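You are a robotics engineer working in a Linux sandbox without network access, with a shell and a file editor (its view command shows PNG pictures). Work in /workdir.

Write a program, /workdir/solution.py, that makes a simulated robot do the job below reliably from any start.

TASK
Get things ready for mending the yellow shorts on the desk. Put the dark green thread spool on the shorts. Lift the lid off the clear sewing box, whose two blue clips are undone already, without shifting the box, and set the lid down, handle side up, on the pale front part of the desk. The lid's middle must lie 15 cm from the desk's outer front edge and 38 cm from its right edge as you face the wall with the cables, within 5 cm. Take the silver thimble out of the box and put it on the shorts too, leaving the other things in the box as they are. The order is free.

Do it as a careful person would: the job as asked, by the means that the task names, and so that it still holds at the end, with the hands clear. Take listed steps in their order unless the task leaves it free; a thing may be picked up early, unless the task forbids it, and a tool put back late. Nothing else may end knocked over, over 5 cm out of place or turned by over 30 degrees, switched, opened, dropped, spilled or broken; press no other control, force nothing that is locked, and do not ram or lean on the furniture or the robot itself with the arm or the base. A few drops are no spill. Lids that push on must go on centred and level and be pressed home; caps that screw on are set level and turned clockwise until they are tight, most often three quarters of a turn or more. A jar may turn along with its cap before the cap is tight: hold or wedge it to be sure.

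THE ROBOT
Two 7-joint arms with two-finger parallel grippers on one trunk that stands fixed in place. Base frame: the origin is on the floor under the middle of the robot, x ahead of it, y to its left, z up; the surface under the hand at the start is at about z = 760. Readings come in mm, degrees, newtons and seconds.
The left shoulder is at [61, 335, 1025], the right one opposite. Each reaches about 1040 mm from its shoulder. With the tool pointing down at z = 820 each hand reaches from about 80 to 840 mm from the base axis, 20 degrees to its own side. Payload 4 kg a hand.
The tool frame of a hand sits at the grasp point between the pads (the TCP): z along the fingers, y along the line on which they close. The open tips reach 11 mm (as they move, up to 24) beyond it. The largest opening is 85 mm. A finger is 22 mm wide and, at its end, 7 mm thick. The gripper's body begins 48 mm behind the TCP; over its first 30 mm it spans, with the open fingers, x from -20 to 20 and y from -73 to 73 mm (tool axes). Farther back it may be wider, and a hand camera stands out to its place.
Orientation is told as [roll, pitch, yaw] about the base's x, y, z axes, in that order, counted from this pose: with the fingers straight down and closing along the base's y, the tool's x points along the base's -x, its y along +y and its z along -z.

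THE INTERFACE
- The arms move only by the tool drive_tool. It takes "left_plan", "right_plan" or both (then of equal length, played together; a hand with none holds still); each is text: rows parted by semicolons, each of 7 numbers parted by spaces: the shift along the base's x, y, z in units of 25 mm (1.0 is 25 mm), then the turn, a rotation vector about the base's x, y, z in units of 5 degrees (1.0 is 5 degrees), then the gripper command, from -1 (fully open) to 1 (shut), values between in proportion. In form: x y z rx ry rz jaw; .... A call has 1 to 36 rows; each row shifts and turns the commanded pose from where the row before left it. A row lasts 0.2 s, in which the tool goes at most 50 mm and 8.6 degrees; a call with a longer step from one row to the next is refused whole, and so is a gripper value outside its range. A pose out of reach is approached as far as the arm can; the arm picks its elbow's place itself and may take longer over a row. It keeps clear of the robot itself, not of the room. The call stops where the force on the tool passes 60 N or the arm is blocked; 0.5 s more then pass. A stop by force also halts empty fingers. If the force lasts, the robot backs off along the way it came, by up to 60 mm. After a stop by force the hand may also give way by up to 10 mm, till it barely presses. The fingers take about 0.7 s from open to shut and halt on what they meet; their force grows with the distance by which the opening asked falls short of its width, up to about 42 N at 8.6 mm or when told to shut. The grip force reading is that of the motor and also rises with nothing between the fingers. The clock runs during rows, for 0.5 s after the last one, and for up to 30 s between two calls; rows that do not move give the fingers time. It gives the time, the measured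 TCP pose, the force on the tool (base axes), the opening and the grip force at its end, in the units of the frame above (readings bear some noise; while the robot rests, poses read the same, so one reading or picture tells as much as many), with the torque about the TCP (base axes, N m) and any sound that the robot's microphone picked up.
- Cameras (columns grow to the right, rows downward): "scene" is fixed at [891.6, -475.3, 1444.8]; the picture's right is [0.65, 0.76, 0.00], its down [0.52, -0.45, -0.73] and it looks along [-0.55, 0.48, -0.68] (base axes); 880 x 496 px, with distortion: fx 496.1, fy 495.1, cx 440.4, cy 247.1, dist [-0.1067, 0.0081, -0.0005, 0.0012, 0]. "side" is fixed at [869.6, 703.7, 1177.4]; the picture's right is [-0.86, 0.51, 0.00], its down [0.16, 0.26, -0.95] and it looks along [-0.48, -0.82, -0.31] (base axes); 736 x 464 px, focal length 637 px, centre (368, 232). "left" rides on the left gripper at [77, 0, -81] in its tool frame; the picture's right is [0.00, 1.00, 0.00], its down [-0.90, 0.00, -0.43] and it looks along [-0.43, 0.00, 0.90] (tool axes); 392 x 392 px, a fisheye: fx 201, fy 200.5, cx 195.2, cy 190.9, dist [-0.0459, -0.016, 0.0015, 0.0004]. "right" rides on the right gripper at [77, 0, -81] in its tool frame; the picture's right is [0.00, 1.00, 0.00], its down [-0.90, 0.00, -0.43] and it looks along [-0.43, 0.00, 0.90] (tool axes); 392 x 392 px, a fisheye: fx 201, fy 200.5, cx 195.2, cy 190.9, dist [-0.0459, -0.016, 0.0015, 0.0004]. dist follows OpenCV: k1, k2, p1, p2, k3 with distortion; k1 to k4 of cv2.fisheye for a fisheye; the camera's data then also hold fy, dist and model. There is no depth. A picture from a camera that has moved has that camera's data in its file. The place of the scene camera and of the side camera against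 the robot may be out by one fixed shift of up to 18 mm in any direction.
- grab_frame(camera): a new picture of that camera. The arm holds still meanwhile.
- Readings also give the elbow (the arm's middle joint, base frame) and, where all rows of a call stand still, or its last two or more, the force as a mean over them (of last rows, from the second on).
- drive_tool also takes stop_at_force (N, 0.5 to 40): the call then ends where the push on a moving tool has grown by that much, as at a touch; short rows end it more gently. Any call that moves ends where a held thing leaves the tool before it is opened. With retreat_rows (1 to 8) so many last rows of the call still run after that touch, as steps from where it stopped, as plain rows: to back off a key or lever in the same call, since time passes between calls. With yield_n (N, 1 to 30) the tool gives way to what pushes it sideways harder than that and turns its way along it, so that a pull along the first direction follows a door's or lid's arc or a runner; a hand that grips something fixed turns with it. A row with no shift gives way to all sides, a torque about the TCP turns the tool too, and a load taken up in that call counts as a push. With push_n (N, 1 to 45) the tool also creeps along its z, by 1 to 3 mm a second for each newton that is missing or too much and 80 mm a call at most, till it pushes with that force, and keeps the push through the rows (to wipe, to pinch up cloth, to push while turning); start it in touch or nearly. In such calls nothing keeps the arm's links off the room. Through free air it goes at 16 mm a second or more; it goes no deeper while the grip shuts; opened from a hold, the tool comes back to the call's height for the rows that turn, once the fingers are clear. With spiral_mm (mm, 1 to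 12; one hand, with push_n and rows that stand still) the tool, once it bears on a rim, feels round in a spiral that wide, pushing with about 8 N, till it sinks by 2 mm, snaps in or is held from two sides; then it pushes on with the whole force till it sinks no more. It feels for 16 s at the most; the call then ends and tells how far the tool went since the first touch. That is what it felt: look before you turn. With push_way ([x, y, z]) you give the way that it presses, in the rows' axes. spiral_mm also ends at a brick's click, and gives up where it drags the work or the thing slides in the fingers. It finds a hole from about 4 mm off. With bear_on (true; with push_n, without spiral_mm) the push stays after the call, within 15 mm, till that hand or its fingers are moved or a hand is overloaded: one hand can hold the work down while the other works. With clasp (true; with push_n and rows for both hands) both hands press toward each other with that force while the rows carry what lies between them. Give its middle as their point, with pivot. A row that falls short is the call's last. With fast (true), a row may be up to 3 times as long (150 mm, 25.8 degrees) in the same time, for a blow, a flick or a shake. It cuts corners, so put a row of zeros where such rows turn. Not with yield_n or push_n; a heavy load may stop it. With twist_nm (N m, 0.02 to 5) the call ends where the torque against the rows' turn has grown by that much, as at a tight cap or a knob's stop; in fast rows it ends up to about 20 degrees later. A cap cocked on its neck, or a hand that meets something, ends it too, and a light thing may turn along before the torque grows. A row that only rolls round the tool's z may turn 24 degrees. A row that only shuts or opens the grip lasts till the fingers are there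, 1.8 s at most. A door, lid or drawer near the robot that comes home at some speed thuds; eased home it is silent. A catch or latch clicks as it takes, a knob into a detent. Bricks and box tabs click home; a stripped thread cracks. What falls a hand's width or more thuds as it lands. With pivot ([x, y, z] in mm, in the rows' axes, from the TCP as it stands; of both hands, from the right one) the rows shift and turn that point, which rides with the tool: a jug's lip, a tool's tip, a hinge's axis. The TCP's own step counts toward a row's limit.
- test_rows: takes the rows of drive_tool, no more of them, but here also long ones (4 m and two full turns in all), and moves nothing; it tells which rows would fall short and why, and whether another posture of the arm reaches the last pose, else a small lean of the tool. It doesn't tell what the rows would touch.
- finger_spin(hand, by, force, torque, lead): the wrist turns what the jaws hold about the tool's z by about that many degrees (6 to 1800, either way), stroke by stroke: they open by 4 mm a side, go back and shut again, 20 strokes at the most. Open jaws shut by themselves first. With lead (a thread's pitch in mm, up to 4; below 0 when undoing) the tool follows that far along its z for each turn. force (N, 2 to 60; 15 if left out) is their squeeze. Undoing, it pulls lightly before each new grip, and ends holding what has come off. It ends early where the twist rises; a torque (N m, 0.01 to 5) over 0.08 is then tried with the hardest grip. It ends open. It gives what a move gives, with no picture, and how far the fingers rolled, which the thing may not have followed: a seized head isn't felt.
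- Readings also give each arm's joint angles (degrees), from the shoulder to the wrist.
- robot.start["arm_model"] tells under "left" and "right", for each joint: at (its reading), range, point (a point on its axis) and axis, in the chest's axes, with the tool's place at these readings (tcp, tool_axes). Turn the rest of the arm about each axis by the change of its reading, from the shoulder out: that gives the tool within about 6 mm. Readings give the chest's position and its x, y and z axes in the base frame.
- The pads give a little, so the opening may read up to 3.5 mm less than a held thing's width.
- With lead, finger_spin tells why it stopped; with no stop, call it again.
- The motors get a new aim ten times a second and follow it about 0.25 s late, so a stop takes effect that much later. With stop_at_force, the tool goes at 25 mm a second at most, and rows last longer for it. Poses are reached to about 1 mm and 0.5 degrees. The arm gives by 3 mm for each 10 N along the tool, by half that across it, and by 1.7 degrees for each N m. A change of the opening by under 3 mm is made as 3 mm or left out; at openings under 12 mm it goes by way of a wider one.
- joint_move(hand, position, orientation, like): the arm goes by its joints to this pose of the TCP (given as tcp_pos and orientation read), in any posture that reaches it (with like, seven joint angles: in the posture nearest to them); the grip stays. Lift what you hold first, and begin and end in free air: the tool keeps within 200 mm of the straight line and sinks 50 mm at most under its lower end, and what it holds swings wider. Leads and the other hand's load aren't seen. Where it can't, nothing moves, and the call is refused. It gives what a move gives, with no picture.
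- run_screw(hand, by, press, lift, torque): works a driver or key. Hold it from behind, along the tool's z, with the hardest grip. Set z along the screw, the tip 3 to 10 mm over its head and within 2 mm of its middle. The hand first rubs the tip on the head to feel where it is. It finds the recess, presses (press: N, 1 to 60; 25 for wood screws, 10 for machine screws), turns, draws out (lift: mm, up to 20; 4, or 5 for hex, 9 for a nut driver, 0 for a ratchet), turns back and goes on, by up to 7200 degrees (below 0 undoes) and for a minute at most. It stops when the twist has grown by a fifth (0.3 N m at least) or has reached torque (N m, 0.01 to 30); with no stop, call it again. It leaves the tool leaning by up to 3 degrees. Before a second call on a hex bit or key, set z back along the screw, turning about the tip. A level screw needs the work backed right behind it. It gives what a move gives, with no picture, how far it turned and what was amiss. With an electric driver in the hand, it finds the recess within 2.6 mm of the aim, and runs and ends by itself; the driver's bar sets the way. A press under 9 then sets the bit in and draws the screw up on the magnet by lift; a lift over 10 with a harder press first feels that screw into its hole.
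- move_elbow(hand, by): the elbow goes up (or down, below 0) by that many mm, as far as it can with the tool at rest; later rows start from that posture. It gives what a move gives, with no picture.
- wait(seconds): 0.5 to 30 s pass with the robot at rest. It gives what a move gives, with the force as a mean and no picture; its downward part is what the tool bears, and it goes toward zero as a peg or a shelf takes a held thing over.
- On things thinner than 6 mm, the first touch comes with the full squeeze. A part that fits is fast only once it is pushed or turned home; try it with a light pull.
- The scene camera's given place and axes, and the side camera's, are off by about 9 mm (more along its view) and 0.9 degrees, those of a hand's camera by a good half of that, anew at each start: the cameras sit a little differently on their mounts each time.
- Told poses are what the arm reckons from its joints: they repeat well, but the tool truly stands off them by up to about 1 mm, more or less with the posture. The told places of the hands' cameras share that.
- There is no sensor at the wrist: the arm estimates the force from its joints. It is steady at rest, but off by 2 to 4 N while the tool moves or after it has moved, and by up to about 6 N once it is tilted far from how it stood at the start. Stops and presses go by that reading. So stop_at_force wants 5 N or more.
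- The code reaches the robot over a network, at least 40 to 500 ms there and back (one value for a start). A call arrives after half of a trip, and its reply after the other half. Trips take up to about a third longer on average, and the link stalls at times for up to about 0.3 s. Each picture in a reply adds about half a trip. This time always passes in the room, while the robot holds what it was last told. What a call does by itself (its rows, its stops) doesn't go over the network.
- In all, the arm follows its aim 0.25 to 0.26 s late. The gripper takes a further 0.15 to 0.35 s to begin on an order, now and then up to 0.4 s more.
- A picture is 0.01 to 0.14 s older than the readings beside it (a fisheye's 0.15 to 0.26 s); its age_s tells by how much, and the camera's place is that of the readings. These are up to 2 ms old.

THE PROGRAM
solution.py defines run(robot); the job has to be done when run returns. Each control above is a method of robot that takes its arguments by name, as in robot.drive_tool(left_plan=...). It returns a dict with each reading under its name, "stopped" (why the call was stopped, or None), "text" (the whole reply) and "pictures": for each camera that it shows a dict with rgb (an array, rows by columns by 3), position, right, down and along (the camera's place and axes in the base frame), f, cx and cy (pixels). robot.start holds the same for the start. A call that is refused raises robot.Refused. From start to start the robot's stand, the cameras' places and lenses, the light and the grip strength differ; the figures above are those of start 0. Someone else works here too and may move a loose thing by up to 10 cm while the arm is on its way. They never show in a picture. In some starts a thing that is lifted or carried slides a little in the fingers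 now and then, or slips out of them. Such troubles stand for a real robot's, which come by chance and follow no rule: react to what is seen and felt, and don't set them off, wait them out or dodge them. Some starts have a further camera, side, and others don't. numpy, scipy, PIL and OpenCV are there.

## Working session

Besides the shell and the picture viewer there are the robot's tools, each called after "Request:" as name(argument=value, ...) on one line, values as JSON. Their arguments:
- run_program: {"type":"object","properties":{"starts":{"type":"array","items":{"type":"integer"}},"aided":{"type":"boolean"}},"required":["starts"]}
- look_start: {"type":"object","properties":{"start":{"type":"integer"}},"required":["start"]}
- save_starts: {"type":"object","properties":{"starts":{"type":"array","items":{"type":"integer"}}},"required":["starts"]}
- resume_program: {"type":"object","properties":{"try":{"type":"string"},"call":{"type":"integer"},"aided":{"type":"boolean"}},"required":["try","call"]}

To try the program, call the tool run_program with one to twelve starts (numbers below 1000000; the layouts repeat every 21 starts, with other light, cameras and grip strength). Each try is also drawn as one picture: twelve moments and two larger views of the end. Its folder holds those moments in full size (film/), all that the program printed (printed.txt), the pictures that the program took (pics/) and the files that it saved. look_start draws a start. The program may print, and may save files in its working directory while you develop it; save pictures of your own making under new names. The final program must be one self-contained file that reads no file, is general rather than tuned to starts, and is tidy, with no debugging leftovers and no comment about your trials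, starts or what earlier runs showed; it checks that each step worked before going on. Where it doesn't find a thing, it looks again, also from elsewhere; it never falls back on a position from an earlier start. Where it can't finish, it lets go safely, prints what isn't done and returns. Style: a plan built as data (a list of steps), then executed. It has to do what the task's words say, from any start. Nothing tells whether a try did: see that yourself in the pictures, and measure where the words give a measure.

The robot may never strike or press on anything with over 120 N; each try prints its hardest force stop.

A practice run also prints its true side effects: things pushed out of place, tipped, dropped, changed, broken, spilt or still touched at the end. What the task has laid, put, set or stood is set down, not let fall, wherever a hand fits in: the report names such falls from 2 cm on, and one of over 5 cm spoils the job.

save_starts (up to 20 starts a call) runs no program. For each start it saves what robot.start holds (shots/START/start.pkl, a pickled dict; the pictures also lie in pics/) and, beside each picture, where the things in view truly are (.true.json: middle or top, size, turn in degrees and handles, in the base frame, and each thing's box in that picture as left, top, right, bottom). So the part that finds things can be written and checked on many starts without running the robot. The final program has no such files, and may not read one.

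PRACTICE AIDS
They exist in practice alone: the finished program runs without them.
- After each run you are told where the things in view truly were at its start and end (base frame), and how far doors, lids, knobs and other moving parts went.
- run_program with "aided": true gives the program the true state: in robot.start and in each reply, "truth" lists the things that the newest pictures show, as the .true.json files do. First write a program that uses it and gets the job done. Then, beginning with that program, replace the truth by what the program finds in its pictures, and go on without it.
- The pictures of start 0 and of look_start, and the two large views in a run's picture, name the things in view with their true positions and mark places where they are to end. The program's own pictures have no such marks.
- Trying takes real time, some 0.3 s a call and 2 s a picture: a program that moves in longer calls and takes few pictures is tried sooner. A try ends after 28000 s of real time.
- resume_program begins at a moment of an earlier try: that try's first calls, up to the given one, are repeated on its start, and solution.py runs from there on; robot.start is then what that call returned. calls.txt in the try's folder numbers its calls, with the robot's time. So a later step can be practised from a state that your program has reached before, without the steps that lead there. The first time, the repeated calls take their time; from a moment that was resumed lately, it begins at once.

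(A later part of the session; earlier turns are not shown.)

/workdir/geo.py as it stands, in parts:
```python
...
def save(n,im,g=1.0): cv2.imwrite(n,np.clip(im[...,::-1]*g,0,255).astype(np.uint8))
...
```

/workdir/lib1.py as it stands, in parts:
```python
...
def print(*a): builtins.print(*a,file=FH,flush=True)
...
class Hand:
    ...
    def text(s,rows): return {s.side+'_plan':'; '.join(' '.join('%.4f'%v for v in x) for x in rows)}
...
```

```bash
cd /workdir && python - <<'E'
import numpy as np, glob
from PIL import Image, ImageDraw
# box at start, box at end, lid at end; the marked goal lies at box + (-30, -330)
d={213:((470,250),(470,250),(447,-76)),314:((420,150),(418,150),(399,-171)),415:((470,150),(470,150),(447,-171)),
516:((370,200),(370,200),(336,-118)),617:((520,200),(520,200),(495,-122)),718:((470,150),(470,150),(442,-175)),
819:((370,150),None,(342,-169)),920:((370,200),(370,200),(345,-116)),1021:((420,150),(419,150),(398,-167)),
1122:((520,150),(518,150),(497,-168)),1223:((370,200),(370,200),(346,-122)),1324:((520,200),(520,200),(495,-124))}
for k,(b,e,l) in d.items():
    print(k,'lid off goal %.1f'%np.hypot(*(np.array(l)-np.array(b)-(-30,-330))),'box moved',None if e is None else np.hypot(*(np.array(e)-b)))
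M=Image.new('RGB',(4*480,3*300))
for i,k in enumerate(d):
    fs=sorted(glob.glob(f'runs/018_start{k}/pics/*_scene*.png'))
    fl=sorted(glob.glob(f'runs/018_start{k}/film/*'))
    if i==0: print(fl)
    im=Image.open([f for f in fl if f.endswith('png') or f.endswith('jpg')][-1]).convert('RGB').resize((480,300))
    ImageDraw.Draw(im).text((4,4),str(k),fill=(255,255,0))
    M.paste(im,(i%4*480,i//4*300))
M.save('v/ends_018.png')
E
cmp runs/018_start213/solution.py solution.py && echo "same program"
```

```text
213 lid off goal 8.1 box moved 0.0
314 lid off goal 12.7 box moved 2.0
415 lid off goal 11.4 box moved 0.0
516 lid off goal 12.6 box moved 0.0
617 lid off goal 9.4 box moved 0.0
718 lid off goal 5.4 box moved 0.0
819 lid off goal 11.2 box moved None
920 lid off goal 14.9 box moved 0.0
1021 lid off goal 15.3 box moved 1.0
1122 lid off goal 13.9 box moved 2.0
1223 lid off goal 10.0 box moved 0.0
1324 lid off goal 7.8 box moved 0.0
['runs/018_start213/film/00_0s.png', 'runs/018_start213/film/01_23s.png', 'runs/018_start213/film/02_42s.png', 'runs/018_start213/film/03_55s.png', 'runs/018_start213/film/04_75s.png', 'runs/018_start213/film/05_93s.png', 'runs/018_start213/film/06_113s.png', 'runs/018_start213/film/07_139s.png', 'runs/018_start213/film/08_168s.png', 'runs/018_start213/film/09_189s.png', 'runs/018_start213/film/10_224s.png', 'runs/018_start213/film/11_265s.png']
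same program
```

View /workdir/v/ends_018.png

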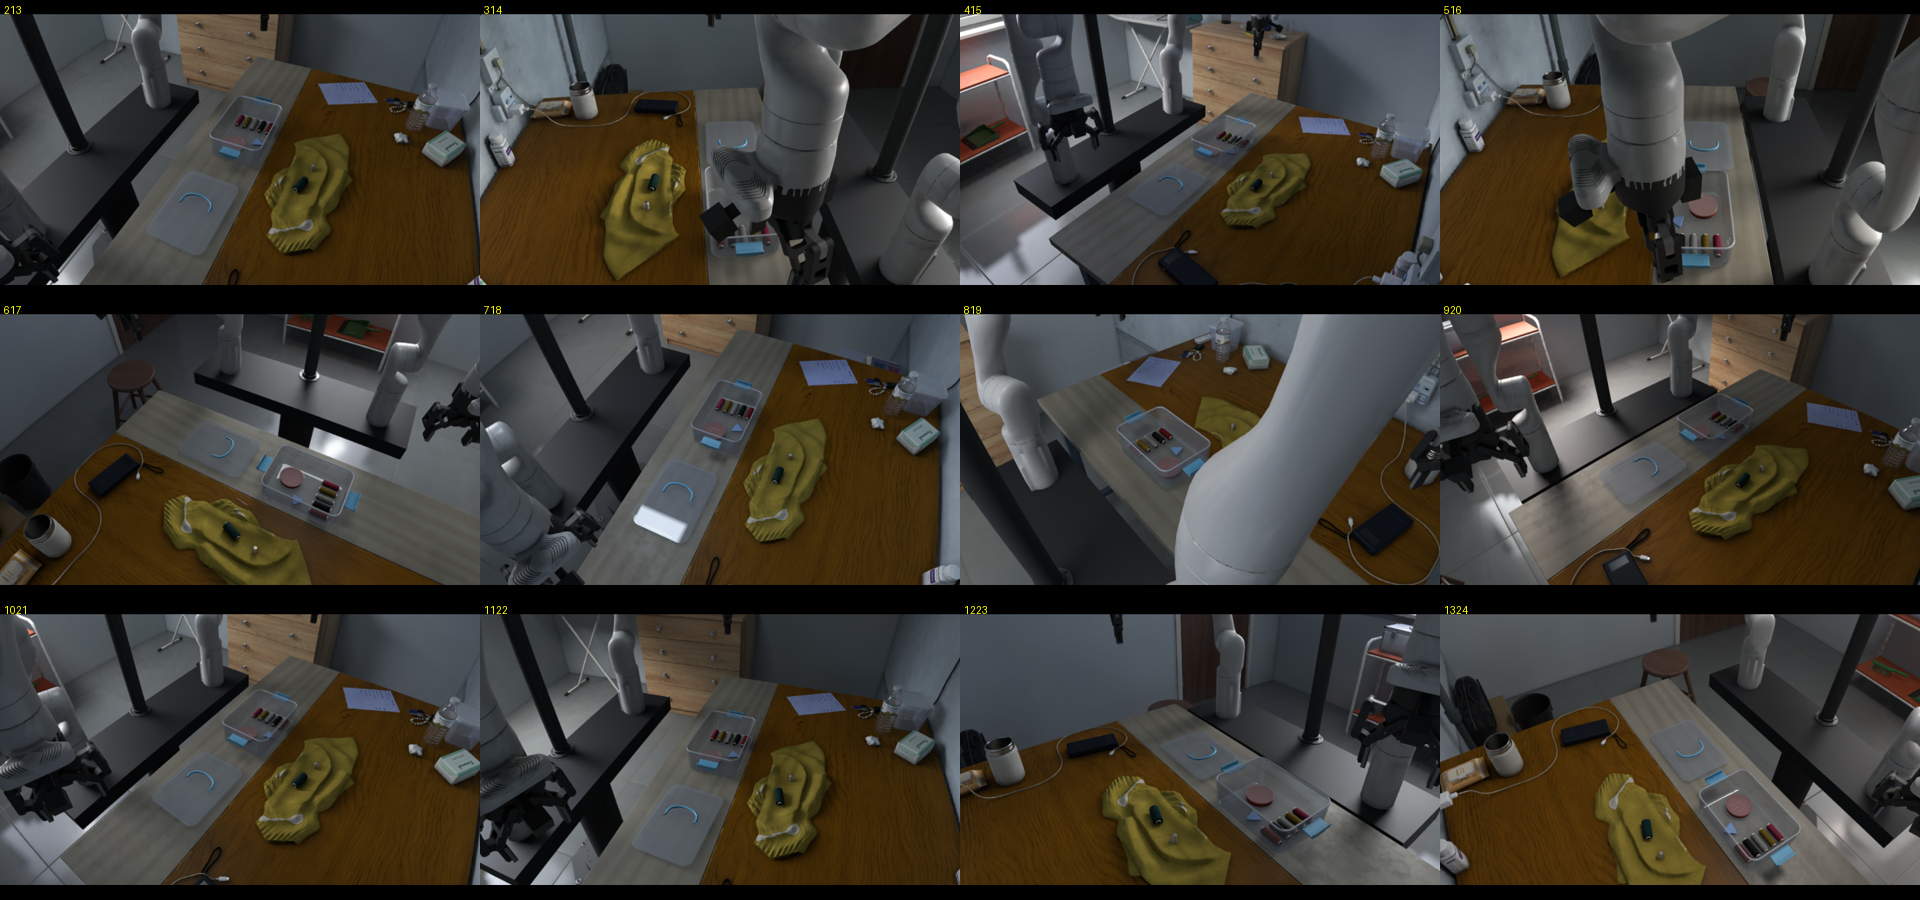

